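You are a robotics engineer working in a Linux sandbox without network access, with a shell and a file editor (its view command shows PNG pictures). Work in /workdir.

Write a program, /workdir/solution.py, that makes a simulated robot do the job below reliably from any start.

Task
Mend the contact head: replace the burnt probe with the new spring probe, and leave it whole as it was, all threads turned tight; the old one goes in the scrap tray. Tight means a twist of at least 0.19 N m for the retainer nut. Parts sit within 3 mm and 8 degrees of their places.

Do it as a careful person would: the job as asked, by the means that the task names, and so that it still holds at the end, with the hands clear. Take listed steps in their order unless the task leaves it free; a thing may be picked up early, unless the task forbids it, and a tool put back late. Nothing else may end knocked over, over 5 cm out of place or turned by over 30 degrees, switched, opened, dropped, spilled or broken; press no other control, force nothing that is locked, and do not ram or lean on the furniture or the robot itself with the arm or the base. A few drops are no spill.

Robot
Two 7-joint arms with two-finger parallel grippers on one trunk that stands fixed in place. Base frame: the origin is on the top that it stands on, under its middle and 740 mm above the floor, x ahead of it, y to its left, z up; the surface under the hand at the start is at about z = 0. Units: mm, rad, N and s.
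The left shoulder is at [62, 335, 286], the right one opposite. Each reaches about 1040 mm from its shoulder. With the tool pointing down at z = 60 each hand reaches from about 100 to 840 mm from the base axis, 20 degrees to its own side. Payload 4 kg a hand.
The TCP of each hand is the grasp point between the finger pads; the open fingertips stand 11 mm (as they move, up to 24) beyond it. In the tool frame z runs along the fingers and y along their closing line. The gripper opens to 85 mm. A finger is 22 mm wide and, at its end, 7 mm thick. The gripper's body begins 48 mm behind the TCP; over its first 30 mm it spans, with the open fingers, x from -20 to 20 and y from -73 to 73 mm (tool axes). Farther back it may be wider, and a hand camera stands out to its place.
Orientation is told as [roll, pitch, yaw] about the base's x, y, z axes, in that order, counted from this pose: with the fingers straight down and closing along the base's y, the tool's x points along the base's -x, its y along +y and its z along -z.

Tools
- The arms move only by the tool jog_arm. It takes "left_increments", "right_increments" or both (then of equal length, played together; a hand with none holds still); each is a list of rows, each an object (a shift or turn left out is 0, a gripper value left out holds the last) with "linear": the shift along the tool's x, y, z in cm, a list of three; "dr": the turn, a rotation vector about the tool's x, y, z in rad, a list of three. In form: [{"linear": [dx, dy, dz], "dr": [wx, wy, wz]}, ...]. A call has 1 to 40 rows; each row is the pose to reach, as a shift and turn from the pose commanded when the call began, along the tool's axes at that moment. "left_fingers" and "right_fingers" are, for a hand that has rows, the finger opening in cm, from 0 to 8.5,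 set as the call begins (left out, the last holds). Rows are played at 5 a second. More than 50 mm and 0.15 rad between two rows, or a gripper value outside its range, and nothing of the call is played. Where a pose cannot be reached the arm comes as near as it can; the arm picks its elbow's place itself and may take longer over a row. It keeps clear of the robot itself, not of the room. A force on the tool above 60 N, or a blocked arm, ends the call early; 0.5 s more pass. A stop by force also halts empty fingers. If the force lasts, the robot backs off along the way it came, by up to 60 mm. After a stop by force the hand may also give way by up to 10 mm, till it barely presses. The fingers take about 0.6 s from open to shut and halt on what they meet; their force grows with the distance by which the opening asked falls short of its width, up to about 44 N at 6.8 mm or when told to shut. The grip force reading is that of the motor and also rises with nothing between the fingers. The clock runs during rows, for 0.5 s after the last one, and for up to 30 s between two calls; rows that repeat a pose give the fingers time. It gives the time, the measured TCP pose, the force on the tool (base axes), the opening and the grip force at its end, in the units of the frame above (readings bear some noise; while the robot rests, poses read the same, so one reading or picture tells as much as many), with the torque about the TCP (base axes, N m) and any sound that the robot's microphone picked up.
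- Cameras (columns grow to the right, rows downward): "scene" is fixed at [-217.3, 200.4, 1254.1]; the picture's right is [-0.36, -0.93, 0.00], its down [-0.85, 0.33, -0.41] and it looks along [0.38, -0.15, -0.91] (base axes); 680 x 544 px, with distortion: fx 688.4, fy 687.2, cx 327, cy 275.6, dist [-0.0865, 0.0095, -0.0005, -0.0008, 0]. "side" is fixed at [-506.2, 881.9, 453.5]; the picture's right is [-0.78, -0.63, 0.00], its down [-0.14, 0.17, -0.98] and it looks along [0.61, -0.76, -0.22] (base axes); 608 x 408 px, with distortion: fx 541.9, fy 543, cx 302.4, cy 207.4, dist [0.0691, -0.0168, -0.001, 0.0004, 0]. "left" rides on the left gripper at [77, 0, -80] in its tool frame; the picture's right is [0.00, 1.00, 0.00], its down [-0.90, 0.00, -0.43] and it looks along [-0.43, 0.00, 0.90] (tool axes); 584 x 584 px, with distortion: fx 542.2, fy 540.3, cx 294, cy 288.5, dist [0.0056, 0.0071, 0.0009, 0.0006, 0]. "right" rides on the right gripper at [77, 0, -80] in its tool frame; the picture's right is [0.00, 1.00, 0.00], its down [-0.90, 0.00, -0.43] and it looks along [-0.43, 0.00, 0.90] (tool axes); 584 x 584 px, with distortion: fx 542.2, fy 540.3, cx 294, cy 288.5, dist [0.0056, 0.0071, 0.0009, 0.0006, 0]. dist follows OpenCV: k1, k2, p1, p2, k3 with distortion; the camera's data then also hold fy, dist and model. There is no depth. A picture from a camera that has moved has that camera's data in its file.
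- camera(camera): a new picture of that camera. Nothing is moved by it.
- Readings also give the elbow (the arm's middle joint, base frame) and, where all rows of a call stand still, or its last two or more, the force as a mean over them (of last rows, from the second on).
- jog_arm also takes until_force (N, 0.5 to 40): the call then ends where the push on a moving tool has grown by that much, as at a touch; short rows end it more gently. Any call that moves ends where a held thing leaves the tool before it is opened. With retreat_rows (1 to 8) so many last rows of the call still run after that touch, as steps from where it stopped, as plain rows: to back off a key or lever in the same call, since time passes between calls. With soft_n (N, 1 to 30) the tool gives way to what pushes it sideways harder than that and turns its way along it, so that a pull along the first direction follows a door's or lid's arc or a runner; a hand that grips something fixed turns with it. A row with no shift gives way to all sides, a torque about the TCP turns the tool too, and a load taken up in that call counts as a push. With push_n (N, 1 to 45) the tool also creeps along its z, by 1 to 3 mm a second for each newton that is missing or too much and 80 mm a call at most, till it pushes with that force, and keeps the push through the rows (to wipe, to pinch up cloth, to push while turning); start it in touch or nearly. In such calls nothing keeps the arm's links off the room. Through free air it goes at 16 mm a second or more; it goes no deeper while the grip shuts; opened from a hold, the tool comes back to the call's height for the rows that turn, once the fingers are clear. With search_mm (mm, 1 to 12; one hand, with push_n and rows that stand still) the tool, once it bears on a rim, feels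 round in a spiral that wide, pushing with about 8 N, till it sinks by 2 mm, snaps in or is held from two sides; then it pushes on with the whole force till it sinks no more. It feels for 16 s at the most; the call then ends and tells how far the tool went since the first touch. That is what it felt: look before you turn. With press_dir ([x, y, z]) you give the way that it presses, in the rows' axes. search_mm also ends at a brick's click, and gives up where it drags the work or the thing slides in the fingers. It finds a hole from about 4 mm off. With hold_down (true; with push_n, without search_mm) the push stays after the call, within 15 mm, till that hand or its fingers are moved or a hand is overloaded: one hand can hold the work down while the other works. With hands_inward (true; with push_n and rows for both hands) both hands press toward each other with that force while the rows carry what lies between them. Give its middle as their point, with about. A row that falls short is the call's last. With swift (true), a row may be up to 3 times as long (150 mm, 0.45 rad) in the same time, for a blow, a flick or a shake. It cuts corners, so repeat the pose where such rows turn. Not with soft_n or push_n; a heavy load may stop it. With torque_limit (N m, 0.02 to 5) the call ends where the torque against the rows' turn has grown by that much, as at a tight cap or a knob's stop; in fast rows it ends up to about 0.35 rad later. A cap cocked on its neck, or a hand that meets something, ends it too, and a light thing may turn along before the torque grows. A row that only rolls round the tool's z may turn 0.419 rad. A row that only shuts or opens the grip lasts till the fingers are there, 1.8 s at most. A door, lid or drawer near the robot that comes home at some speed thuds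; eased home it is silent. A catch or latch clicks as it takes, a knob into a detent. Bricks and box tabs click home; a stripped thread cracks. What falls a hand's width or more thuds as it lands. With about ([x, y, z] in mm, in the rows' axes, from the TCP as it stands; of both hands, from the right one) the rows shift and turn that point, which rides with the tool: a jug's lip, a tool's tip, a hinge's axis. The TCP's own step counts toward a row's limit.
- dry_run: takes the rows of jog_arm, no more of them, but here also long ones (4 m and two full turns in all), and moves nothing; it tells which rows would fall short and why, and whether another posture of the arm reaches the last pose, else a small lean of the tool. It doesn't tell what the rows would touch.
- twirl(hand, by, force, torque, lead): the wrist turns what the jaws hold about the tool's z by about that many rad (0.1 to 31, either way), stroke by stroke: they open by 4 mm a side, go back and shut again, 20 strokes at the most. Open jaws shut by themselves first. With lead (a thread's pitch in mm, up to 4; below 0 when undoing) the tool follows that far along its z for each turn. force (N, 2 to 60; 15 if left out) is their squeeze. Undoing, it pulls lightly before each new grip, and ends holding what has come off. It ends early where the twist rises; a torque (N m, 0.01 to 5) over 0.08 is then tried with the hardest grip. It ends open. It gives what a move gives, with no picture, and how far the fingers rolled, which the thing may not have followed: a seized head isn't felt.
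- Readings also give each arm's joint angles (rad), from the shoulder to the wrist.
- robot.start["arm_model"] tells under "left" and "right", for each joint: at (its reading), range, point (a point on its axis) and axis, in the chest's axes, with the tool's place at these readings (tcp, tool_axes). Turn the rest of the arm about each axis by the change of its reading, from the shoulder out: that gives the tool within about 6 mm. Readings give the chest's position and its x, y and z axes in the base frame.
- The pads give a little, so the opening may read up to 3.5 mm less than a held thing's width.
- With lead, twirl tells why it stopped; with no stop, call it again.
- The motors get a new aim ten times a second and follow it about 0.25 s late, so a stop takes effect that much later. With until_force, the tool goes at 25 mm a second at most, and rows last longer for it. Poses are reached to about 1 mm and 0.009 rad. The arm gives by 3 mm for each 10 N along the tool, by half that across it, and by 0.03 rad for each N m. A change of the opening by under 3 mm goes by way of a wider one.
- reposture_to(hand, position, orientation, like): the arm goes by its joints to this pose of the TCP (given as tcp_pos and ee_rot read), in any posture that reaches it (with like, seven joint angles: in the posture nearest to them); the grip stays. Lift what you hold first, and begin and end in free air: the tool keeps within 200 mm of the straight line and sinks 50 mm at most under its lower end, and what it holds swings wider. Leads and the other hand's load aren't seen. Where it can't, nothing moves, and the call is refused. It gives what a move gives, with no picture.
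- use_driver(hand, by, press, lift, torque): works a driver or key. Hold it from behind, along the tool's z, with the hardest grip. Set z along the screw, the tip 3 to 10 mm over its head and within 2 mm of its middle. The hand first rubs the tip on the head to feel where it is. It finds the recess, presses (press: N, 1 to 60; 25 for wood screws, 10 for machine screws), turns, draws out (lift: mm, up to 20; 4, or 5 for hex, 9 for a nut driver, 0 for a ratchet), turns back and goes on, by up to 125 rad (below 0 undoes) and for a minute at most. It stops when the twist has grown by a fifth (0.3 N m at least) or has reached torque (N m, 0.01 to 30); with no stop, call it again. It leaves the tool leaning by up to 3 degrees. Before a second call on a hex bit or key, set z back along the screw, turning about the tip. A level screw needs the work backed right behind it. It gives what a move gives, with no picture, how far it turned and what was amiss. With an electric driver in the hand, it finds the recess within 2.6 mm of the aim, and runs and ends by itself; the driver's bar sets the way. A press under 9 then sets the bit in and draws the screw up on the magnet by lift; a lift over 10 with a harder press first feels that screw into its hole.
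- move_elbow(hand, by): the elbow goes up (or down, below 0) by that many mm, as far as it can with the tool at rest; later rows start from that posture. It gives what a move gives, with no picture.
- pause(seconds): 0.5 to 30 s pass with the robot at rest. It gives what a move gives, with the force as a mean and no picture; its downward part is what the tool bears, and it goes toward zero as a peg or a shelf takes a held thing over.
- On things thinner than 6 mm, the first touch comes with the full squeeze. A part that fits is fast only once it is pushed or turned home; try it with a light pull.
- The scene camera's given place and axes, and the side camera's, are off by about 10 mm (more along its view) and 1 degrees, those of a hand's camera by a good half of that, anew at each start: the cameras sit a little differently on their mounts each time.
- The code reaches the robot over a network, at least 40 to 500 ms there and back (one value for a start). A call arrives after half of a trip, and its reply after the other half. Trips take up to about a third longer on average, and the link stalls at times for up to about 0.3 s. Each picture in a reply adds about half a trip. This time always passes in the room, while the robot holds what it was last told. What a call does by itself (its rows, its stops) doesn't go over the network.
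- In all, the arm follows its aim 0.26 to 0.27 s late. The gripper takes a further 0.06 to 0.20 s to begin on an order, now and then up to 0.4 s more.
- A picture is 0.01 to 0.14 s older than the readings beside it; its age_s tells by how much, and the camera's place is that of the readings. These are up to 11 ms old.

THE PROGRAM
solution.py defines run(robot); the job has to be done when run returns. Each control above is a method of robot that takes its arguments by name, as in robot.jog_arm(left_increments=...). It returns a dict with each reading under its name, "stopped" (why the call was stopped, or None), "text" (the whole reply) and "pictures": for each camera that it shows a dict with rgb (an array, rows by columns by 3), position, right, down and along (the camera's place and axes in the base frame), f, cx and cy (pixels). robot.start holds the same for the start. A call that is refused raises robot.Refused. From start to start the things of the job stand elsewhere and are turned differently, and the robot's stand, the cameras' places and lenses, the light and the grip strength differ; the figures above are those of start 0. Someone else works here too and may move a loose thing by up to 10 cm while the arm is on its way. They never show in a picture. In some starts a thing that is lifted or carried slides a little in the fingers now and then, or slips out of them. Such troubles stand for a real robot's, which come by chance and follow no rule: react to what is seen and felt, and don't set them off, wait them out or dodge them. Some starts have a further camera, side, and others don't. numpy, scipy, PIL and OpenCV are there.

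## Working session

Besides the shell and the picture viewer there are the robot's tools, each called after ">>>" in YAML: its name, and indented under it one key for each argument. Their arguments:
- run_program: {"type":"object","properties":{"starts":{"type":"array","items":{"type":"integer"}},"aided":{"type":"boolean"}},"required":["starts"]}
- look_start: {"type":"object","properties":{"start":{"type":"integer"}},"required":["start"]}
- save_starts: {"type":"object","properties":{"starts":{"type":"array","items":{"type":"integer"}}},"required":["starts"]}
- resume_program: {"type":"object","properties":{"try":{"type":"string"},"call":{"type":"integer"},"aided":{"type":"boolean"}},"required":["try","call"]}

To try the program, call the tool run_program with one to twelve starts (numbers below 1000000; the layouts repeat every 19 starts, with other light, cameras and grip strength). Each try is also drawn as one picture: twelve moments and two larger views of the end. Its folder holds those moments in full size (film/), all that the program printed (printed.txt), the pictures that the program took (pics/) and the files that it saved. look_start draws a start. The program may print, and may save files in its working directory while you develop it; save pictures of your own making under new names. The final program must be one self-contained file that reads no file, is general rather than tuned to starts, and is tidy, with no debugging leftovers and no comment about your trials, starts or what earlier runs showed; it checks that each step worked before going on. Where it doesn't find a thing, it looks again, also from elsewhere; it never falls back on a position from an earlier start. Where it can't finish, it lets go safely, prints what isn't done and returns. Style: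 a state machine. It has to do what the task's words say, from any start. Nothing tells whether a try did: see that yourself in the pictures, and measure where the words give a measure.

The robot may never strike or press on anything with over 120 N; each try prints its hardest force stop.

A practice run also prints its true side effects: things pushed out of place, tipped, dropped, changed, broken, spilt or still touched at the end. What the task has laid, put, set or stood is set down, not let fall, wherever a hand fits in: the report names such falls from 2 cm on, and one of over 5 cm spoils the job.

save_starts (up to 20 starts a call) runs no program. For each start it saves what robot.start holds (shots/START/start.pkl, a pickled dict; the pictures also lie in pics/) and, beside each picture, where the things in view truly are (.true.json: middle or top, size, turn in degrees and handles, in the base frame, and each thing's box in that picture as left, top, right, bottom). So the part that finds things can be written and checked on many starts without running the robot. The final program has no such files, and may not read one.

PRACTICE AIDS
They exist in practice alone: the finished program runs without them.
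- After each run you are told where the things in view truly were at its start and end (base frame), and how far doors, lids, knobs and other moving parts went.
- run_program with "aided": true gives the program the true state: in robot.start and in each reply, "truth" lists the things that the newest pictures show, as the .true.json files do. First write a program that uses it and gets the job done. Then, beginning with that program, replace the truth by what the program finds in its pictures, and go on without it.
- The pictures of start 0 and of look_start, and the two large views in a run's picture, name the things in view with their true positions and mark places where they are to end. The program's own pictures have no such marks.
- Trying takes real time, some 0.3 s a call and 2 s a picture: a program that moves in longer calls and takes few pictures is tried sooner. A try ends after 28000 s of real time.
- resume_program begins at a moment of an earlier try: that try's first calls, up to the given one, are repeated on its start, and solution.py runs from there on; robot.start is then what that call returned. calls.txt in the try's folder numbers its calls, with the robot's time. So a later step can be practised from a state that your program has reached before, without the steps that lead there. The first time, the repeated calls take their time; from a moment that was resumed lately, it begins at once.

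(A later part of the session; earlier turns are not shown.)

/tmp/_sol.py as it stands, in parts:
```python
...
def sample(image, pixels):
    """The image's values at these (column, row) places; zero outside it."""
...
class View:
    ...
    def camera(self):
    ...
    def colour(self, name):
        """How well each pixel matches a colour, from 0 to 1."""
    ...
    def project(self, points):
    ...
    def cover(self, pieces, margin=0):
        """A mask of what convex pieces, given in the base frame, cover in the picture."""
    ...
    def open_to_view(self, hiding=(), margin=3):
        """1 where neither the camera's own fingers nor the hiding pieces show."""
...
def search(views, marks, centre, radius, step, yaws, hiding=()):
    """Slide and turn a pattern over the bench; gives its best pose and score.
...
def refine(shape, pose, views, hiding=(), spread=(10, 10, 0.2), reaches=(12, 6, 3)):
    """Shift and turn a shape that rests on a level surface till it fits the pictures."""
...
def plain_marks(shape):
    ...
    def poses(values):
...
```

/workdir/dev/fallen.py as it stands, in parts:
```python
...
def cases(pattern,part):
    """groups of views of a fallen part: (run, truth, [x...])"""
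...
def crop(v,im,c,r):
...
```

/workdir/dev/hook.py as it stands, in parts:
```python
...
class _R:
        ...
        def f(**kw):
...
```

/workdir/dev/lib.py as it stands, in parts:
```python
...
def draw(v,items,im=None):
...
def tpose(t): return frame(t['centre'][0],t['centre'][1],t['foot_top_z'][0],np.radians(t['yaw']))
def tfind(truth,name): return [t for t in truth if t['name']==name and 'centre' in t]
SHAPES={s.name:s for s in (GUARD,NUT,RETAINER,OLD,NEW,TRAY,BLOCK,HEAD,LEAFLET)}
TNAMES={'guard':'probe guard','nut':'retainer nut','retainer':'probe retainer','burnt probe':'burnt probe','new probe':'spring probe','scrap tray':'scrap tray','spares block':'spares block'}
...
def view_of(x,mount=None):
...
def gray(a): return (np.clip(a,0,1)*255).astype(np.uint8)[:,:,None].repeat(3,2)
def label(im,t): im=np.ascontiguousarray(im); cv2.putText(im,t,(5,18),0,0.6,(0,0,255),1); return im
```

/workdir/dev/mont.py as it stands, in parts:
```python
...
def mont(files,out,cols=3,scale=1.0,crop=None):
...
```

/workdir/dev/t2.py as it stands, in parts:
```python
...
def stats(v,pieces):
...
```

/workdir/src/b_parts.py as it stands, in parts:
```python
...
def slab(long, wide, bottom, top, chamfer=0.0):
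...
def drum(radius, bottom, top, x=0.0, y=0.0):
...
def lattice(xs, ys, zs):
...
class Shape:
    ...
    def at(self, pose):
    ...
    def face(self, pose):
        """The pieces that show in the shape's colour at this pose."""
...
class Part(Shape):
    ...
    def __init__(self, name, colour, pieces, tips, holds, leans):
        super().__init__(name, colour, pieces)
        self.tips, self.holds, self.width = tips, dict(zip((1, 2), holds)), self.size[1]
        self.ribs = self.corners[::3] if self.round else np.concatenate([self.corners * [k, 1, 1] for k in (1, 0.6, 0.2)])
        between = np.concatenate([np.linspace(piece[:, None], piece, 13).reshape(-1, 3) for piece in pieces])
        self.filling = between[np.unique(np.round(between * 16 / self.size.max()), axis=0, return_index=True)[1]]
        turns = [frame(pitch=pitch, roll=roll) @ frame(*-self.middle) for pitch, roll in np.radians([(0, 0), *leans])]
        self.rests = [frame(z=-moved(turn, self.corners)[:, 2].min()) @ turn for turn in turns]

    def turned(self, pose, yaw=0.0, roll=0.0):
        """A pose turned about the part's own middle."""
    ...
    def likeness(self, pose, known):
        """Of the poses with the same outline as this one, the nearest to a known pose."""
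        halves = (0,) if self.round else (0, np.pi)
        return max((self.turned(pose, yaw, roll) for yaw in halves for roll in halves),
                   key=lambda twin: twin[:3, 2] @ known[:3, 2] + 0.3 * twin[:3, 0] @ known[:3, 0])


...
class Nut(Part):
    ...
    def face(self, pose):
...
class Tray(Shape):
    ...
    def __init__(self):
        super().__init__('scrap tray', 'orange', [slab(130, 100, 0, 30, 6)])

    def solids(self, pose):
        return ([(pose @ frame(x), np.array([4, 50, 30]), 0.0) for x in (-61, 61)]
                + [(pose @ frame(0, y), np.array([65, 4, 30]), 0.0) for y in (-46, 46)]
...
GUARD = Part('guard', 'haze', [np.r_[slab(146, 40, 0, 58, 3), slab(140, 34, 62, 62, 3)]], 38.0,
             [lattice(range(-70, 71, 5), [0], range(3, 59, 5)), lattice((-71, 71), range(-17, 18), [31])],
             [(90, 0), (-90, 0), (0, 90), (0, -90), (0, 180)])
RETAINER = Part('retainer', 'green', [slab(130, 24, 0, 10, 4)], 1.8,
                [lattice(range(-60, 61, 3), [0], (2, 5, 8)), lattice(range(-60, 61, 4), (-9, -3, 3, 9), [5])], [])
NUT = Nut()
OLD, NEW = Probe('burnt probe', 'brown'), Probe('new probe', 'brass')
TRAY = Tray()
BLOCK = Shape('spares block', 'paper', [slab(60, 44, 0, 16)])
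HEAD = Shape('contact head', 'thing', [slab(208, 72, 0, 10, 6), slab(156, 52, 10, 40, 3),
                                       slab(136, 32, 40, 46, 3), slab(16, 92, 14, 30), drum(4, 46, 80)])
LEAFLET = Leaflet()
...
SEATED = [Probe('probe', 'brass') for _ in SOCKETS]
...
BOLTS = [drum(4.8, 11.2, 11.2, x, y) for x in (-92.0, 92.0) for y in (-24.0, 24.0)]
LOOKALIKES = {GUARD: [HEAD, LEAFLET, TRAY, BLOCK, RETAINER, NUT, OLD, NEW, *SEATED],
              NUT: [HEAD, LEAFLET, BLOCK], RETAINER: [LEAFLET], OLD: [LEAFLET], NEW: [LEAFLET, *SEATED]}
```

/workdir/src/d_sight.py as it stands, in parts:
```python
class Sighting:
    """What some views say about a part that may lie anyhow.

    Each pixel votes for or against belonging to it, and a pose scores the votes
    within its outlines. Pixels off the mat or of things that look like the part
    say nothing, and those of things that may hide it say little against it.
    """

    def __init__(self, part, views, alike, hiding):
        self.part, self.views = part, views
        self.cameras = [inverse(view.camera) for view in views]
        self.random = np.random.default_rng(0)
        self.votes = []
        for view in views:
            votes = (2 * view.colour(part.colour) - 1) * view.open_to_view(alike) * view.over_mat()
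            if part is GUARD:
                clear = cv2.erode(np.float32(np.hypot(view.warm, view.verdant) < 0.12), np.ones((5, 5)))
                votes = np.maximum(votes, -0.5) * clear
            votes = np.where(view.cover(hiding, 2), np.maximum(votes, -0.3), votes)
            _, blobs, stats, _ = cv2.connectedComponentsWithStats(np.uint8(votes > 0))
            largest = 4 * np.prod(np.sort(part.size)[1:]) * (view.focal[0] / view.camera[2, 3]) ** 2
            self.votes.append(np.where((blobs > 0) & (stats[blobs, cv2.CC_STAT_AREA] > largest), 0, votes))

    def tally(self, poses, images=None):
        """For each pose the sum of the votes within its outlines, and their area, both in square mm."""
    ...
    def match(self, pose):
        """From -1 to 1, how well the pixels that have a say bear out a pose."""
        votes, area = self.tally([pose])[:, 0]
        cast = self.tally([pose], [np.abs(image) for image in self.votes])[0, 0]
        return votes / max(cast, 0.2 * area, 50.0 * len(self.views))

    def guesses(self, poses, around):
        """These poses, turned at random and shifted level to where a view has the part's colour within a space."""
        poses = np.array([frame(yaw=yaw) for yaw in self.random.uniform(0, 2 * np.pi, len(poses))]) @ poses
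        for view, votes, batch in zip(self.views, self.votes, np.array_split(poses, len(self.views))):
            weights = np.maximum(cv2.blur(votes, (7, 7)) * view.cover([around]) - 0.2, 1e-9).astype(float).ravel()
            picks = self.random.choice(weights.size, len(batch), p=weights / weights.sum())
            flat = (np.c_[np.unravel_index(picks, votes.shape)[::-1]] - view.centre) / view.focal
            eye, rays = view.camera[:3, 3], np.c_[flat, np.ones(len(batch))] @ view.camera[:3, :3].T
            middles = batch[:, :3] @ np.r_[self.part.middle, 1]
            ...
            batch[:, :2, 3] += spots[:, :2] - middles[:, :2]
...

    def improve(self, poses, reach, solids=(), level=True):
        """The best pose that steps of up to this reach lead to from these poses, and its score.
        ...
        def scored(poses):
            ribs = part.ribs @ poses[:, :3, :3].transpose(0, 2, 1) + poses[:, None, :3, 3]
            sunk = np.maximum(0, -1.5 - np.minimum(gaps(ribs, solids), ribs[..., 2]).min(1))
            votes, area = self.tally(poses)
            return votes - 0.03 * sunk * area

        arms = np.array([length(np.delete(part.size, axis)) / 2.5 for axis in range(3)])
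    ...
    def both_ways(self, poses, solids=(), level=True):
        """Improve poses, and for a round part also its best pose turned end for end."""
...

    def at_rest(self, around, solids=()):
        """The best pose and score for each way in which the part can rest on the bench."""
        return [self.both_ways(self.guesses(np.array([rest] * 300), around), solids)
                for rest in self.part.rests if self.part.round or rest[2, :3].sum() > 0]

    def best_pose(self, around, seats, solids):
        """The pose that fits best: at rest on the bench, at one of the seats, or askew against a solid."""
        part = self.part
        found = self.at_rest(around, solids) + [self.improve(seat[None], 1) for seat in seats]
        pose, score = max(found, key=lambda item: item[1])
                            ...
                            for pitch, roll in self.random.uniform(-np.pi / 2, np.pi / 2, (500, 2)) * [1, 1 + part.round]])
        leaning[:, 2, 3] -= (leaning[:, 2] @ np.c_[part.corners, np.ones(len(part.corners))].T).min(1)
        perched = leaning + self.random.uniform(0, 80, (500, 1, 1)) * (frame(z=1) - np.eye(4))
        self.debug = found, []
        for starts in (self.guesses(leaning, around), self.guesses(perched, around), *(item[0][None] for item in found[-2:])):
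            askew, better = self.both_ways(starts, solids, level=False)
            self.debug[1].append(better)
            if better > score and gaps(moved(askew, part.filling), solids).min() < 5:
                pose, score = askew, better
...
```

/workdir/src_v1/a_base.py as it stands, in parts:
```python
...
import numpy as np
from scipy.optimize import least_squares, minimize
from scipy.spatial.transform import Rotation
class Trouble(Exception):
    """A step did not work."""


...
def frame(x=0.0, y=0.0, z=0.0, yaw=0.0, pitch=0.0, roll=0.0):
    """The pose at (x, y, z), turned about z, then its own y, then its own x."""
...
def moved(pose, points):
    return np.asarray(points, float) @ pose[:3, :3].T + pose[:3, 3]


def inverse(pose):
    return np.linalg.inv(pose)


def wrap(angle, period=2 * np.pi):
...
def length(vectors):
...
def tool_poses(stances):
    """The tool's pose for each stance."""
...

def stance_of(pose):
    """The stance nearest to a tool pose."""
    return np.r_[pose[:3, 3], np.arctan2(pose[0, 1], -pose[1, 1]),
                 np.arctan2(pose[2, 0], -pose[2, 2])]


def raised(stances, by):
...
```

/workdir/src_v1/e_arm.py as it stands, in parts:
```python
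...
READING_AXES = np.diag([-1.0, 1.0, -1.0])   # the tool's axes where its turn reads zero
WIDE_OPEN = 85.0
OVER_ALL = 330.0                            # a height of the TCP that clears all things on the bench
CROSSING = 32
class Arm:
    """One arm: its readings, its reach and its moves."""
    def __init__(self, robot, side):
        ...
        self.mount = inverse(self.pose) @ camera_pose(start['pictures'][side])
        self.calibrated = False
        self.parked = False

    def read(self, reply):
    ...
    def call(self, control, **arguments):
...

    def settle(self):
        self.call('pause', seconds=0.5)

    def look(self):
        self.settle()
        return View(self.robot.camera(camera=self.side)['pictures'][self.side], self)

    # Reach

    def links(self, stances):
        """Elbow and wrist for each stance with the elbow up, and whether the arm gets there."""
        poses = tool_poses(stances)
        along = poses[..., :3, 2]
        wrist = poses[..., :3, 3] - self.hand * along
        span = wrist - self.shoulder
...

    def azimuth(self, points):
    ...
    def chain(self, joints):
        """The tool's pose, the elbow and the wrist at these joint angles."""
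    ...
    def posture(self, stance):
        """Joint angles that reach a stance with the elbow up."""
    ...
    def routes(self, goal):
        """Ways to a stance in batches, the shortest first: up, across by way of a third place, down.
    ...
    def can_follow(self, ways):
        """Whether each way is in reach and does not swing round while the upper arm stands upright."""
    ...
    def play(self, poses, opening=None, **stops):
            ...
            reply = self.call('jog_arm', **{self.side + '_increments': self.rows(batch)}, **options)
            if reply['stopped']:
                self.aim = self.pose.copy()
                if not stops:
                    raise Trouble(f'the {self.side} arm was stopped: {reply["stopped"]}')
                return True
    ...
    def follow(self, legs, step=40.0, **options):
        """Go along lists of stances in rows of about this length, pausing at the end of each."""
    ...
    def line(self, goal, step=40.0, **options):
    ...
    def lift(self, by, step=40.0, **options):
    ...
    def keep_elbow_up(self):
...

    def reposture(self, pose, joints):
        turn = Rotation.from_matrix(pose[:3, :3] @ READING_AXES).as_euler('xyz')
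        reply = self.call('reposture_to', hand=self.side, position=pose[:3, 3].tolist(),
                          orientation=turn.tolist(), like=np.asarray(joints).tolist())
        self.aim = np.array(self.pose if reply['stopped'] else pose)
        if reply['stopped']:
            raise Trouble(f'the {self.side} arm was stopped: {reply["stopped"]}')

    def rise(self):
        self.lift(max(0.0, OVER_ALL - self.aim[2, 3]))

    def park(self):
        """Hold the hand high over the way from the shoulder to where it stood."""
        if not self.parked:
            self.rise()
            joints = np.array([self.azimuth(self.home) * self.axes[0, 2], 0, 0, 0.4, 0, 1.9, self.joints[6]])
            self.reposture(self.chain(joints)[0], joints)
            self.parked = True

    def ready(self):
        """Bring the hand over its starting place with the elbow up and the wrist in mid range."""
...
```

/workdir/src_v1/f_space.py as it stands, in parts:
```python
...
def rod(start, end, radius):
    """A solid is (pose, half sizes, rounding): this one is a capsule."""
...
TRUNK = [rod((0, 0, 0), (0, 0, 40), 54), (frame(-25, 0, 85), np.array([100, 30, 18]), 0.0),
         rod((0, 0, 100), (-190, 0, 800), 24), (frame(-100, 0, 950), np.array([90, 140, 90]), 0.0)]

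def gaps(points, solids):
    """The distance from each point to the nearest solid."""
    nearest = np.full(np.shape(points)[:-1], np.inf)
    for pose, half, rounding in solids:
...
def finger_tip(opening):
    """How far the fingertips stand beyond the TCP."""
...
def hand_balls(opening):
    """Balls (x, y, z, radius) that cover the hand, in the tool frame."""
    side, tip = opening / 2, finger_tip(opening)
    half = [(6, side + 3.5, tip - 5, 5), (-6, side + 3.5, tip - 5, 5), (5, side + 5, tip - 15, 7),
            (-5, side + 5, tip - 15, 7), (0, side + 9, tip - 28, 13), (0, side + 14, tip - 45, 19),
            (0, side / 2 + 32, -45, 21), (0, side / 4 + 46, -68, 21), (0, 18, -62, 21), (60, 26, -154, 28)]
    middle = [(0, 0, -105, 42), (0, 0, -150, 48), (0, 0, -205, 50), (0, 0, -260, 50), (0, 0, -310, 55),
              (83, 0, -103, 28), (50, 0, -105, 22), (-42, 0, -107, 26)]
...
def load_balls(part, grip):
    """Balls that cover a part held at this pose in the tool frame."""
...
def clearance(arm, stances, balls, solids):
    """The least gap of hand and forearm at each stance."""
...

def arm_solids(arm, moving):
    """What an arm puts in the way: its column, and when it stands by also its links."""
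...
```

```bash
cd /workdir; python3 - <<'E'
import re
def sub(f,a,b,n=1):
    s=open('src/'+f).read(); assert s.count(a)>=1,(f,a); s=s.replace(a,b) if n==0 else s.replace(a,b,n); open('src/'+f,'w').write(s)
sub('a_base.py','least_squares, minimize','least_squares')
sub('a_base.py','''    """A step did not work."""
''','''    """A step did not work. Its weight counts against the program's patience."""

    def __init__(self, reason, weight=1):
        super().__init__(reason)
        self.weight = weight
''')
sub('a_base.py','''def stance_of(pose):
    """The stance nearest to a tool pose."""
    return np.r_[pose[:3, 3], np.arctan2(pose[0, 1], -pose[1, 1]),
                 np.arctan2(pose[2, 0], -pose[2, 2])]
''','''def stance_of(poses):
    """The stance nearest to each tool pose."""
    return np.concatenate([poses[..., :3, 3], np.arctan2(poses[..., 0, 1:2], -poses[..., 1, 1:2]),
                           np.arctan2(poses[..., 2, 0:1], -poses[..., 2, 2:3])], -1)
''')
sub('a_base.py','''    return np.asarray(points, float) @ pose[:3, :3].T + pose[:3, 3]
''','''    return np.asarray(points, float) @ pose[:3, :3].T + pose[:3, 3]


def carried(poses, points):
    """The same points moved by each of several poses."""
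    return points @ poses[..., :3, :3].swapaxes(-1, -2) + poses[..., None, :3, 3]
''')
sub('b_parts.py','''        self.tips, self.holds, self.width = tips, dict(zip((1, 2), holds)), self.size[1]
''','''        self.tips, self.holds = tips, dict(zip((1, 2), holds))
        self.width, self.opening = self.size[1], self.size[1] + 22
''')
sub('b_parts.py','''        """Of the poses with the same outline as this one, the nearest to a known pose."""
        halves = (0,) if self.round else (0, np.pi)
        return max((self.turned(pose, yaw, roll) for yaw in halves for roll in halves),
                   key=lambda twin: twin[:3, 2] @ known[:3, 2] + 0.3 * twin[:3, 0] @ known[:3, 0])
''','''        """Of the poses with the same outline as this one, the nearest to a known pose; if round, one with y level."""
        if self.round:
            return self.turned(pose, np.arctan2(pose[2, 1], pose[2, 0]))
        return max((self.turned(pose, yaw, roll) for yaw in (0, np.pi) for roll in (0, np.pi)),
                   key=lambda twin: twin[:3, 2] @ known[:3, 2] + 0.3 * twin[:3, 0] @ known[:3, 0])

    def pinched(self, grip):
        """The pose in the tool frame that closing pads make of this one, and the width between them."""
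        axis = 2 if abs(grip[1, 2]) > 0.7 else 1
        if self.round and axis == 1:
            grip = self.turned(grip, np.arctan2(-grip[1, 0], grip[1, 1]))
        turn = np.eye(4)
        turn[:3, :3] = Rotation.from_rotvec(np.cross(grip[:3, axis], [0, np.sign(grip[1, axis]), 0])).as_matrix()
        middle = moved(grip, self.middle)
        return frame(middle[0], 0, middle[2]) @ turn @ frame(*-middle) @ grip, self.size[axis]
''')
sub('b_parts.py','[(90, 0), (-90, 0), (0, 90), (0, -90), (0, 180)]','[(90, 0), (0, 90), (0, 180)]')
sub('b_parts.py','''LOOKALIKES = {GUARD: [HEAD, LEAFLET, TRAY, BLOCK, RETAINER, NUT, OLD, NEW, *SEATED],
              NUT: [HEAD, LEAFLET, BLOCK], RETAINER: [LEAFLET], OLD: [LEAFLET], NEW: [LEAFLET, *SEATED]}
''','''

def whole(*shapes):
    return {shape: shape.pieces for shape in shapes}


# For each part, the things whose colour may be taken for it, and the pieces of them to leave out of a search.
LOOKALIKES = {GUARD: whole(HEAD, LEAFLET, RETAINER, NUT, OLD, NEW, *SEATED)
              | {TRAY: [slab(160, 130, 0, 36)], BLOCK: [slab(84, 68, 0, 20)]},
              NUT: whole(HEAD, LEAFLET, BLOCK, GUARD),
              RETAINER: whole(LEAFLET),
              OLD: whole(LEAFLET) | {TRAY: TRAY.walls},
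              NEW: whole(LEAFLET, *SEATED)}
''')
sub('b_parts.py','''        super().__init__('scrap tray', 'orange', [slab(130, 100, 0, 30, 6)])
''','''        super().__init__('scrap tray', 'orange', [slab(130, 100, 0, 30, 6)])
        self.walls = ([slab(10, 102, 0, 30) + [x, 0, 0] for x in (-61, 61)]
                      + [slab(132, 10, 0, 30) + [0, y, 0] for y in (-46, 46)])
''')
sub('d_sight.py','''    def __init__(self, part, views, alike, hiding):
''','''    def __init__(self, part, views, around, alike, hiding):
''')
sub('d_sight.py','''    within its outlines. Pixels off the mat or of things that look like the part
    say nothing, and those of things that may hide it say little against it.
''','''    within its outlines. Pixels off the mat or of things that look like the part
    say nothing, those of things that may hide it say little against it, and only
    those that cover the space around where it is sought can speak for it.
''')
sub('d_sight.py','''            self.votes.append(np.where((blobs > 0) & (stats[blobs, cv2.CC_STAT_AREA] > largest), 0, votes))
''','''            mute = (blobs > 0) & ((stats[blobs, cv2.CC_STAT_AREA] > largest) | (view.cover([around]) == 0))
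            self.votes.append(np.where(mute, 0, votes))
''')
sub('d_sight.py','''    def guesses(self, poses, around):
        """These poses, turned at random and shifted level to where a view has the part's colour within a space."""''','''    def guesses(self, poses):
        """These poses, turned at random and shifted level to where a view has the part's colour."""''')
sub('d_sight.py',' * view.cover([around]) - 0.2',' - 0.2')
sub('d_sight.py','ribs = part.ribs @ poses[:, :3, :3].transpose(0, 2, 1) + poses[:, None, :3, 3]','ribs = carried(poses, part.ribs)')
sub('d_sight.py','''    def at_rest(self, around, solids=()):
        """The best pose and score for each way in which the part can rest on the bench."""
        return [self.both_ways(self.guesses(np.array([rest] * 300), around), solids)
                for rest in self.part.rests if self.part.round or rest[2, :3].sum() > 0]

    def best_pose(self, around, seats, solids):''','''    def at_rest(self, solids=()):
        """The best pose and score for each way in which the part can rest on the bench."""
        return [self.both_ways(self.guesses(np.array([rest] * 300)), solids) for rest in self.part.rests]

    def best_pose(self, seats, solids):''')
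sub('d_sight.py','self.at_rest(around, solids)','self.at_rest(solids)')
sub('d_sight.py','''        leaning[:, 2, 3] -= (leaning[:, 2] @ np.c_[part.corners, np.ones(len(part.corners))].T).min(1)
''','''        leaning[:, 2, 3] -= carried(leaning, part.corners)[..., 2].min(1)
''')
sub('d_sight.py','''        self.debug = found, []
        for starts in (self.guesses(leaning, around), self.guesses(perched, around), *(item[0][None] for item in found[-2:])):
            askew, better = self.both_ways(starts, solids, level=False)
            self.debug[1].append(better)
''','''        for starts in (self.guesses(leaning), self.guesses(perched), *(item[0][None] for item in found[-3:])):
            askew, better = self.both_ways(starts, solids, level=False)
''')

sub('e_arm.py','''        self.calibrated = False
''','')
sub('e_arm.py','''            if reply['stopped']:
                self.aim = self.pose.copy()
                if not stops:
''','''            if reply['stopped']:
                self.aim = self.pose.copy()
                if not stops or 'left the tool' in reply['stopped']:
''')
sub('e_arm.py','''    def reposture(self, pose, joints):
        turn = Rotation.from_matrix(pose[:3, :3] @ READING_AXES).as_euler('xyz')
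        reply = self.call('reposture_to', hand=self.side, position=pose[:3, 3].tolist(),
                          orientation=turn.tolist(), like=np.asarray(joints).tolist())
        self.aim = np.array(self.pose if reply['stopped'] else pose)
        if reply['stopped']:
            raise Trouble(f'the {self.side} arm was stopped: {reply["stopped"]}')

    def rise(self):
        self.lift(max(0.0, OVER_ALL - self.aim[2, 3]))
''','''    def reposture(self, pose, joints):
        """Go to a pose by the joints; gives whether the arm found a way."""
        turn = Rotation.from_matrix(pose[:3, :3] @ READING_AXES).as_euler('xyz')
        try:
            reply = self.call('reposture_to', hand=self.side, position=pose[:3, 3].tolist(),
                              orientation=turn.tolist(), like=np.asarray(joints).tolist())
        except self.robot.Refused:
            return False
        self.aim = np.array(self.pose if reply['stopped'] else pose)
        if reply['stopped']:
            raise Trouble(f'the {self.side} arm was stopped: {reply["stopped"]}')
        return True

    def rise(self, height=OVER_ALL):
        if self.aim[2, 3] < height:
            self.lift(height - self.aim[2, 3])
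''')
sub('e_arm.py','''            self.reposture(self.chain(joints)[0], joints)
            self.parked = True
''','''            self.parked = self.reposture(self.chain(joints)[0], joints)
''')
sub('e_arm.py','''        if not self.parked:
            self.rise()
        stance = np.r_[self.home[:3], self.azimuth(self.home), 0]
        self.reposture(tool_poses(stance), self.posture(stance))
        self.parked = False
''','''        self.rise()
        stance = np.r_[self.home[:3], self.azimuth(self.home), 0]
        if not self.reposture(tool_poses(stance), self.posture(stance)) and self.parked:
            raise Trouble(f'the {self.side} arm finds no way down to the bench')
        self.parked = False
''')
sub('e_arm.py','''    def settle(self):
        self.call('pause', seconds=0.5)
''','''    def settle(self):
        self.call('pause', seconds=0.5)

    def twirl(self, **options):
        """Turn what is between the fingers; gives the reply's text."""
        reply = self.call('twirl', hand=self.side, **options)
        self.aim = self.pose.copy()
        return reply['text']
''')

sub('f_space.py','''

def gaps(''','''BENCH = frame(z=-500), np.array([3000, 3000, 500]), 0.0


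def gaps(''')
sub('f_space.py','''    half = [(6, side + 3.5, tip - 5, 5), (-6, side + 3.5, tip - 5, 5), (5, side + 5, tip - 15, 7),
            (-5, side + 5, tip - 15, 7), (0, side + 9, tip - 28, 13), (0, side + 14, tip - 45, 19),
            (0, side / 2 + 32, -45, 21), (0, side / 4 + 46, -68, 21), (0, 18, -62, 21), (60, 26, -154, 28)]
''','''    half = [(x, side + 3.5, tip - 3, 3.6) for x in (-8, 0, 8)] + [(x, side + 5, tip - 14, 6) for x in (-5.5, 5.5)]
    half += [(0, side + 10, tip - 29, 12), (0, side + 14, tip - 45, 19), (0, side / 2 + 32, -45, 21),
             (0, side / 4 + 46, -68, 21), (0, 18, -62, 21), (60, 26, -154, 28)]
''')
sub('f_space.py','''    poses = tool_poses(stances)
    centres = np.einsum('...ij,bj->...bi', poses[..., :3, :3], balls[:, :3]) + poses[..., None, :3, 3]
''','''    centres = carried(tool_poses(stances), balls[:, :3])
''')
sub('f_space.py','''def arm_solids(''','''def tip_height(tools, opening):
    """How far the fingers' lowest corner is over the bench at each tool pose."""
    return tools[..., 2, 3] + finger_tip(opening) * tools[..., 2, 2] - 11 * np.abs(tools[..., 2, 0])


def bench_gap(tools, opening):
    """The like for the whole hand, whose body is to keep farther off; below zero if the closing line is not level."""
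    body = hand_balls(opening)
    body = body[body[:, 2] < -30]
    gap = np.minimum(tip_height(tools, opening), (carried(tools, body[:, :3])[..., 2] - body[:, 3]).min(-1) - 6)
    return np.where(np.abs(tools[..., 2, 1]) < 0.06, gap, -1)


def arm_solids(''')
E
cat > src/g_place.py <<'E'
# ---------------------------------------------------------------- the workplace

GOOD_SCORE = {HEAD: 0.6, LEAFLET: 0.6, TRAY: 0.6, BLOCK: 0.7, NEW: 0.5}
WORTH_A_LOOK = {GUARD: 0.3, NUT: 0.4, RETAINER: 0.4, OLD: 0.05, NEW: 0.05}
GOOD_MATCH = {GUARD: 0.4, NUT: 0.6, RETAINER: 0.6, OLD: 0.2, NEW: 0.3}


class Workplace:
    """What is known of the bench, and the moves and looks that build on it."""

    def __init__(self, robot):
        self.robot = robot
        self.arm, self.idle = Arm(robot, 'right'), Arm(robot, 'left')
        self.where = {}          # the pose of each thing that is not in the hand
        self.overviews = []      # views that show which parts of the bench are bare
        self.load = None         # the part in the hand,
        self.grip = None         # its pose in the tool frame
        self.span = None         # and its width between the pads

    # Moving about

    def robot_solids(self):
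        return TRUNK + arm_solids(self.arm, True) + arm_solids(self.idle, False)

    def wall(self):
        """The wall behind the leaflet, as a list of solids."""
        if LEAFLET not in self.where:
            return []
        behind = moved(inverse(self.where[HEAD]) @ self.where[LEAFLET], [0, 220, 0])[1]
        return [(self.where[HEAD] @ frame(y=behind + 500 * np.sign(behind)), np.array([2000, 500, 2000]), 0.0)]

    def solids(self, skip=()):
        return self.robot_solids() + self.wall() + [
            solid for shape, pose in self.where.items() if shape not in skip for solid in shape.solids(pose)]

    def balls(self, opening=None):
        if self.load:
            return np.r_[hand_balls(self.span), load_balls(self.load, self.grip)]
        return hand_balls(self.arm.opening if opening is None else opening)

    def room(self, stances, balls, skip=()):
        """The least gap at each stance; far below zero where it is out of reach."""
        slack = self.arm.links(stances)[2]
        return np.where(slack > 0, clearance(self.arm, stances, balls, self.solids(skip)), 1000 * slack - 500)

    def awkwardness(self, stances):
        """How far each stance is from a relaxed wrist and from the hand's present heading."""
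        twist = wrap(stances[..., 3] - self.arm.azimuth(stances))
        return (np.abs(twist) + 0.5 * np.abs(twist + self.arm.roll_sense * self.arm.joints[6])
                + 4 * np.maximum(0, 0.3 - self.arm.links(stances)[2]))

    def travel(self, goal, opening=None):
        """Go to a stance by a way that clears everything; gives whether there was one."""
        arm, balls, solids = self.arm, self.balls(opening), self.solids() + [BENCH]
        for margin in (14, 4):
            if self.room(goal, balls) <= margin:
                continue
            for ways in arm.routes(goal):
                ways = ways[arm.can_follow(ways)]
                clear = ways[clearance(arm, ways, balls, solids).min(1) > margin]
                if len(clear):
                    way = clear[0]
                    arm.follow([[stance_of(arm.aim), way[0]], way[:CROSSING], way[CROSSING:]],
                               25 if self.load else 40, opening=opening)
                    arm.keep_elbow_up()
                    return True
            height = OVER_ALL + max(0.0, (balls[:, 2] + balls[:, 3]).max() - 35)
            over = raised(goal, max(0.0, height - goal[2]))
            if self.room(np.linspace(over, goal, 12), balls).min() > margin:
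                arm.rise(height)
                if not arm.reposture(tool_poses(over), arm.posture(over)):
                    return False
                arm.line(goal, opening=opening)
                return True
        return False

    def travel_to_one(self, stances, opening=None):
        """Go to the first of these stances that can be got to; gives its index."""
        for index, stance in enumerate(stances[:6]):
            if self.travel(stance, opening):
                return index
        raise Trouble('there is no clear way for the hand')

    # Looking

    def viewpoints(self, target, distance, headings, tilt):
        """Stances from which the camera has the target in the middle of its picture."""
        stances = np.array([[0, 0, 0, heading, tilt] for heading in headings], float)
        cameras = tool_poses(stances) @ self.arm.mount
        stances[:, :3] = target - cameras[:, :3, 2] * distance - cameras[:, :3, 3]
        return stances

    def look_from(self, stances):
        """A view from the first of these stances that has room; None if none has."""
        opening = None if self.load else WIDE_OPEN
        for stance in stances[self.room(stances, self.balls(opening)) > 15][:3]:
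            if self.travel(stance, opening):
                return self.arm.look()
        return None

    def overview(self, target):
        """A view of a place on the bench from high over it."""
        headings = self.arm.azimuth(target) + np.array([0, 0.5, -0.5, 1, -1, 1.5, -1.5, 2, -2])
        stances = np.concatenate([self.viewpoints(np.r_[target[:2], 0], 440, headings, tilt)
                                  for tilt in (0.44, 0.2, 0.0, 0.7)])
        view = self.look_from(stances[stances[:, 2] > OVER_ALL - 20])
        self.overviews += [view] if view else []
        return view

    def look_round(self, target, distance):
        """Views of a place from four sides."""
        views = []
        for side in (-1.95, -0.65, 0.65, 1.95):
            headings = self.arm.azimuth(target) + side + np.array([0, 0.35, -0.35])
            views.append(self.look_from(np.concatenate([self.viewpoints(target, distance + more, headings, tilt)
                                                        for tilt, more in ((-0.15, 0), (0.1, 0), (0.44, 40))])))
        return [view for view in views if view]

    def sweep(self, start):
        """Overviews of the whole bench, the nearest to a point first, each with the place that it looks at."""
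        places = np.r_[[start * [1, 1, 0]], lattice(range(-20, 901, 230), range(-750, 501, 250), [0])]
        places = places[gaps(places, self.wall()) > 0]
        for place in places[np.argsort(length(places - start))]:
            view = self.overview(place)
            if view:
                yield view, place

    def others(self, shape):
        return [piece for other, pose in self.where.items() if other is not shape for piece in other.at(pose)]

    def spot(self, shape, views, centre, radius):
        """Note where a shape stands upright on the bench in these views; gives whether it does."""
        hiding = self.others(shape)
        yaws = [0.0] if shape.round else np.arange(0, np.pi, 0.1)
        pose, score = search(views, plain_marks(shape), centre, radius, 2.5 if shape.round else 5, yaws, hiding)
        if score < GOOD_SCORE[shape]:
            return False
        pose, share = refine(shape, pose, views, hiding)
        if share > 0.35:
            self.where[shape] = pose
        return share > 0.35

    def find_tray(self):
        start = self.where.get(TRAY, self.where[HEAD])[:3, 3]
        if not any(self.spot(TRAY, [view], place, 280) for view, place in self.sweep(start)):
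            raise Trouble('the scrap tray is not to be seen', weight=8)

    def sighting(self, part, views, centre, radius, ruled_out=()):
        """What these views say about a part within a radius of a place."""
        alike = [moved(pose, lattice(*np.transpose([-half - rounding, half + rounding])))
                 for pose, half, rounding in self.robot_solids()]
        alike += [moved(self.where[shape], piece) for shape, pieces in LOOKALIKES[part].items()
                  if shape in self.where for piece in pieces]
        return Sighting(part, views, drum(radius, 0, 150, *centre[:2]), [*alike, *ruled_out], self.others(part))

    def confirm(self, part):
        """Check from where the hand is that an upright part stands where it should, and correct its pose."""
        view, pose = self.arm.look(), self.where[part]
        if part is GUARD:
            sighting = self.sighting(part, [view], pose[:3, 3], 130)
            fit = sighting.improve(pose[None], 6)[0]
            there = sighting.match(fit) > 0.1 and length(fit[:2, 3] - pose[:2, 3]) < 10
        else:
            eye = view.camera[:2, 3]
            hiding = [piece for piece in self.others(part) if part is NUT or piece[:, 2].max() > 30
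                      and length(piece[:, :2].mean(0) - eye) < length(pose[:2, 3] - eye)]
            fit, share = refine(part, pose, [view], hiding)
            there = share > 0.5
            self.where[part] = fit if there else pose
        if not there:
            raise Trouble(f'the {part.name} is not where it should be')

    def hints(self, part, last, ruled_out):
        """Places at which a part that was last known at a point may be, each with a radius and the views of it."""
        head, radius = self.where[HEAD][:3, 3], part.size.max() / 2 + 55
        for index, (view, place) in enumerate(self.sweep(last)):
            for _ in range(2):
                sighting = self.sighting(part, [view], place, 330, ruled_out)
                pose = max(sighting.at_rest(), key=lambda found: found[1])[0]
                if sighting.match(pose) < WORTH_A_LOOK[part]:
                    break
                middle = moved(pose, part.middle)
                yield middle, radius, [view] + self.look_round(middle, 330 if radius > 100 else 250)
                ruled_out.append(drum(radius - 50, 0, part.size[2], *middle[:2]))
            if index == 0 and length(last[:2] - head[:2]) < 180:
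                yield head, 130, [view] + self.look_round(head + [0, 0, 50], 300)

    def locate(self, part, seats):
        """Find a part wherever and however it lies; it may also be at one of the seats."""
        last, ruled_out = self.where.pop(part), []
        try:
            for centre, radius, views in self.hints(part, moved(last, part.middle), ruled_out):
                sighting = self.sighting(part, views, centre, radius)
                pose = sighting.best_pose(seats, self.solids())
                if sighting.match(pose) > GOOD_MATCH[part]:
                    last = part.likeness(pose, last)
                    return
            raise Trouble(f'the {part.name} is not to be seen', weight=8)
        finally:
            self.where[part] = last

    def bare(self, points):
        """Whether some overview shows bare bench at each of these points."""
        return np.max([sample(cv2.blur(view.colour('bench'), (5, 5)) * view.open_to_view(), view.project(points))
                       for view in self.overviews], axis=0) > 0.6

    def line_of_sight(self, stances, target, skip):
        """How far other things keep from the hand camera's line through a target down to the bench."""
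        eyes = (tool_poses(stances) @ self.arm.mount)[..., :3, 3]
        ground = eyes + (target - eyes) * (eyes[..., 2] / (eyes[..., 2] - np.asarray(target)[..., 2]))[..., None]
        return gaps(np.linspace(eyes, ground, 16), self.solids(skip)).min(0)


E
cat > dev/t1.py <<'E'
__name__='x'; exec(open('/workdir/dev/fallen.py').read())
import time
np.set_printoptions(precision=1,suppress=True,linewidth=200)
class Place(Workplace):
    def __init__(s,x,part):
        s.where={SHAPES[k]:p for k,p in x['where'].items() if k!=part.name and k in SHAPES}
        good=[t for t in tfind(x['truth'],'spring probe') if abs(t['foot_top_z'][0]-32)<1]
        for q,t in zip(SEATED,good): s.where[q]=tpose(t)
    def robot_solids(s): return TRUNK+[rod((62,y,0),(62,y,286),54) for y in (-335,335)]
    def seats(s,part): return [s.where[HEAD]@frame(z=z) for z in {GUARD:[],NUT:[79.5],RETAINER:[62],OLD:[],NEW:[]}[part]]
for name in sys.argv[2].split(','):
    part=SHAPES[name]; ims=[]; bad=[]
    for run,t,xs in cases(sys.argv[1],name):
        one=len(sys.argv)>3
        sel=xs[:1] if one else xs[-5:]
        vs=[view_of(x) for x in sel]; W=Place(xs[-1],part)
        t0=time.time(); S=W.sighting(part,vs,t['centre'],330 if one else part.size.max()/2+55); pose=max(S.at_rest(),key=lambda f:f[1])[0] if one else S.best_pose(W.seats(part),W.solids())
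        c=moved(pose,part.middle)
        print(name[:5],run[-2:],'err',c-t['centre'],'tilt %.0f/%d'%(np.degrees(np.arccos(np.clip(pose[2,2],-1,1))),t['tilt']),'z %d'%t['centre'][2],'match %.2f %.2f'%(S.match(pose),np.divide(*S.tally([pose])[:,0])),'%.1fs'%(time.time()-t0),'seen' if any(abs(length(np.array(u.get('centre',[0,0,999]))-t['centre']))<1 for u in sel[0]['truth']) else 'UNSEEN',flush=True)
        r=max(30,part.size.max()*0.7)
        for v,vo in list(zip(vs,S.votes))[-4:]:
            ims.append(label(crop(v,draw(v,[(part.face(pose),pose)],gray(vo/2+0.5)),t['centre'],r),run[-2:]))
        if length(c-t["centre"])>10: bad+=[label(draw(v,[(part.pieces,pose)],gray(vo/2+0.5)),run[-2:]) for v,vo in zip(vs,S.votes)][-4:]
    mont.mont(ims,'/workdir/v/m_%s.png'%name[:3],8,1.0)
    if bad: mont.mont(bad,'/workdir/v/bad_%s.png'%name[:3],4,0.5)
E
cat > dev/t4.py <<'E'
# false positives: look for a part in views of another one, the real one masked
exec(open('/workdir/dev/t1.py').read().split('for name in')[0])
for name in sys.argv[1].split(','):
    part=SHAPES[name]; out=[]
    for other in (['nut','burnt probe'] if part is GUARD else ['guard']):
      for run,t,xs in cases('013*',other):
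        x=dict(xs[-1]); x['where']=dict(x['where']); x['where'][other]=frame(*t['centre'][:2],0,np.radians(t['yaw']),0,0)
        if other=='guard' and t['tilt']>40: x['where'][other]=frame(*t['centre'],np.radians(t['yaw']),0,np.pi/2)@frame(z=-31)
        vs=[view_of(y) for y in xs[-5:]]; W=Place(x,part)
        ro=[slab(*[part.size.max()+14]*2,*u['foot_top_z'])+[*u['centre'][:2],0] for u in tfind(x['truth']+xs[0]['truth'],TNAMES[name])]
        one=W.sighting(part,vs[:1],t['centre'],330,ro); p1=max(one.at_rest(),key=lambda f:f[1])[0]
        S=W.sighting(part,vs,t['centre'],130,ro); pose=S.best_pose([],W.solids())
        print(name[:5],other[:5],run[-2:],'single %.2f %.2f'%(one.match(p1),np.divide(*one.tally([p1])[:,0])),p1[:2,3],'multi %.2f %.2f'%(S.match(pose),np.divide(*S.tally([pose])[:,0])),pose[:3,3],flush=True)
E
mv src/h_hand.py src/i_job.py /tmp/
(python3 dev/t4.py guard > /tmp/o1 2>&1 &  python3 dev/t1.py '013*' guard > /tmp/o2 2>&1; python3 dev/t1.py '013*' guard 1 >> /tmp/o2 2>&1; wait); cat /tmp/o1 /tmp/o2
```

```text
guard nut 57 single 0.43 0.09 [217.1 292.4] multi 0.79 0.34 [-47.2 209.1  20. ]
guard nut 58 single 0.45 0.09 [ 270.9 -149. ] multi 0.52 0.10 [ 80.1 424.7  20. ]
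guard nut 59 single 0.01 0.00 [203.3  26.4] multi 0.03 0.01 [395.8 -23.1  83. ]
guard nut 60 single 0.16 0.03 [571.6 -15.6] multi 0.48 0.10 [915.8  45.9  64.7]
guard nut 61 single 0.02 0.00 [596.5 -22.7] multi 0.91 0.33 [285.9 -36.9  20. ]
guard nut 62 single 0.49 0.10 [ 247.1 -201.5] multi 0.77 0.39 [-323.2 -114.6   20. ]
guard nut 63 single 0.13 0.03 [466.1 -39.5] multi 0.11 0.02 [686.5  43.6  91.9]
guard nut 64 single 0.00 0.00 [173.5 119.3] multi 0.80 0.45 [ 268.  -278.6   20.8]
guard nut 65 single 0.28 0.06 [126.3 348.3] multi 0.82 0.18 [121.1 411.3  20. ]
guard nut 67 single 0.35 0.07 [ 279.5 -246.7] multi 0.66 0.13 [325.  287.4  28.4]
guard burnt 59 single 0.54 0.11 [ 276.  -174.3] multi 0.02 0.16 [251.2 160.9  87.3]
guard burnt 60 single 0.92 0.19 [727.8  19. ] multi 0.39 0.08 [720.8 -54.   36.9]
guard burnt 61 single 0.04 0.01 [606.1   1.1] multi 0.00 0.00 [ 596.7 -142.3   73. ]
guard burnt 62 single 0.40 0.08 [ 337.4 -251.2] multi 0.94 0.45 [ -62.1 -233.    20. ]
guard burnt 63 single 0.79 0.20 [630.1 -37.4] multi 0.04 0.01 [502.4  79.9  87.7]
guard burnt 64 single 0.92 0.21 [ 233.5 -167.6] multi 0.19 0.04 [ 182.5 -196.6   18.9]
guard 57 err [0.7 0.1 0. ] tilt 0/0 z 31 match 0.81 0.61 22.0s seen
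guard 58 err [-1.3 -1.3  0. ] tilt 90/90 z 20 match 0.64 0.41 25.6s seen
guard 59 err [ 0.1 -0.8  0. ] tilt 90/90 z 20 match 0.92 0.68 22.9s seen
guard 60 err [0.5 0.6 0. ] tilt 90/90 z 20 match 0.96 0.79 23.3s seen
guard 61 err [-0.3  0.9  0. ] tilt 90/90 z 20 match 0.58 0.34 19.8s seen
guard 62 err [-0.3  0.3  0. ] tilt 90/90 z 20 match 0.81 0.52 25.6s seen
guard 63 err [  0.1  -6.  -15. ] tilt 90/49 z 35 match 0.79 0.49 21.5s seen
guard 64 err [-0.   0.4  0. ] tilt 90/90 z 20 match 0.88 0.66 21.5s seen
guard 65 err [-0.3 -0.2  0. ] tilt 0/0 z 31 match 0.66 0.40 25.4s seen
guard 66 err [-363.6  -29.3  -41. ] tilt 0/0 z 72 match 0.08 0.02 14.9s seen
guard 67 err [ 0.9 -0.4  0. ] tilt 0/0 z 31 match 0.92 0.78 22.7s seen
guard 68 err [-273.   250.4  -54. ] tilt 90/2 z 74 match 0.54 0.11 14.8s seen
guard 57 err [1.6 0.  0. ] tilt 0/0 z 31 match 0.94 0.71 1.3s seen
guard 58 err [ 1.8 -2.9  0. ] tilt 90/90 z 20 match 0.80 0.58 0.8s seen
guard 59 err [ 1.5 -0.5  0. ] tilt 90/90 z 20 match 0.99 0.91 0.9s seen
guard 60 err [ 1.1 -1.9  0. ] tilt 90/90 z 20 match 0.99 0.91 1.2s seen
guard 61 err [-0.2  1.6  0. ] tilt 90/90 z 20 match 0.79 0.49 1.4s seen
guard 62 err [-4.2 -0.1  0. ] tilt 90/90 z 20 match 0.98 0.80 0.8s seen
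guard 63 err [ -0.9  -4.3 -15. ] tilt 90/49 z 35 match 1.00 0.74 0.8s seen
guard 64 err [-0.3 -0.6  0. ] tilt 90/90 z 20 match 0.99 0.90 0.8s seen
guard 65 err [ 0.2 -0.9  0. ] tilt 0/0 z 31 match 0.97 0.77 0.9s seen
guard 66 err [ 26. -11. -52.] tilt 90/0 z 72 match 0.05 0.01 0.9s seen
guard 67 err [ 1.5 -1.   0. ] tilt 180/0 z 31 match 0.99 0.93 1.1s seen
guard 68 err [ -9.3 306.4 -43. ] tilt 0/2 z 74 match 0.54 0.15 0.8s seen
```

```bash
cd /workdir; python3 - <<'E'
def sub(f,a,b,n=1):
    s=open('src/'+f).read(); assert s.count(a)>=1,(f,a); s=s.replace(a,b) if n==0 else s.replace(a,b,n); open('src/'+f,'w').write(s)
sub('d_sight.py','''    def __init__(self, part, views, around, alike, hiding):
        self.part, self.views = part, views
''','''    def __init__(self, part, views, centre, radius, alike, hiding):
        self.part, self.views, self.centre, self.radius = part, views, np.array(centre[:2]), radius
        around = drum(radius, 0, 150, *self.centre)
''')
sub('d_sight.py','''    """What some views say about a part that may lie anyhow.
''','''    """What some views say about a part that may lie anyhow within a radius of a place.
''')
sub('d_sight.py','''    say nothing, those of things that may hide it say little against it, and only
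    those that cover the space around where it is sought can speak for it.
''','''    say nothing, and those of things that may hide it say little against it.
''')
sub('d_sight.py','''            votes, area = self.tally(poses)
            return votes - 0.03 * sunk * area
''','''            astray = np.maximum(0, length(ribs[..., :2].mean(1) - self.centre) - self.radius)
            votes, area = self.tally(poses)
            return votes - 0.03 * (sunk + astray) * area - astray
''')
sub('d_sight.py','max(cast, 0.2 * area,','max(cast, 0.5 * area,')
sub('g_place.py',"Sighting(part, views, drum(radius, 0, 150, *centre[:2]), [*alike","Sighting(part, views, centre, radius, [*alike")
E
(python3 dev/t4.py 'guard,nut,burnt probe' > /tmp/o1 2>&1 &  python3 dev/t1.py '013*' 'nut,burnt probe,new probe' > /tmp/o2 2>&1; python3 dev/t1.py '013*' 'nut,burnt probe,new probe,retainer' 1 >> /tmp/o2 2>&1; wait); cat /tmp/o1 /tmp/o2
```

```text
Still running in the background as job /tmp/bash_jobs.1000/d5508d9c488a (pid 4748).
```

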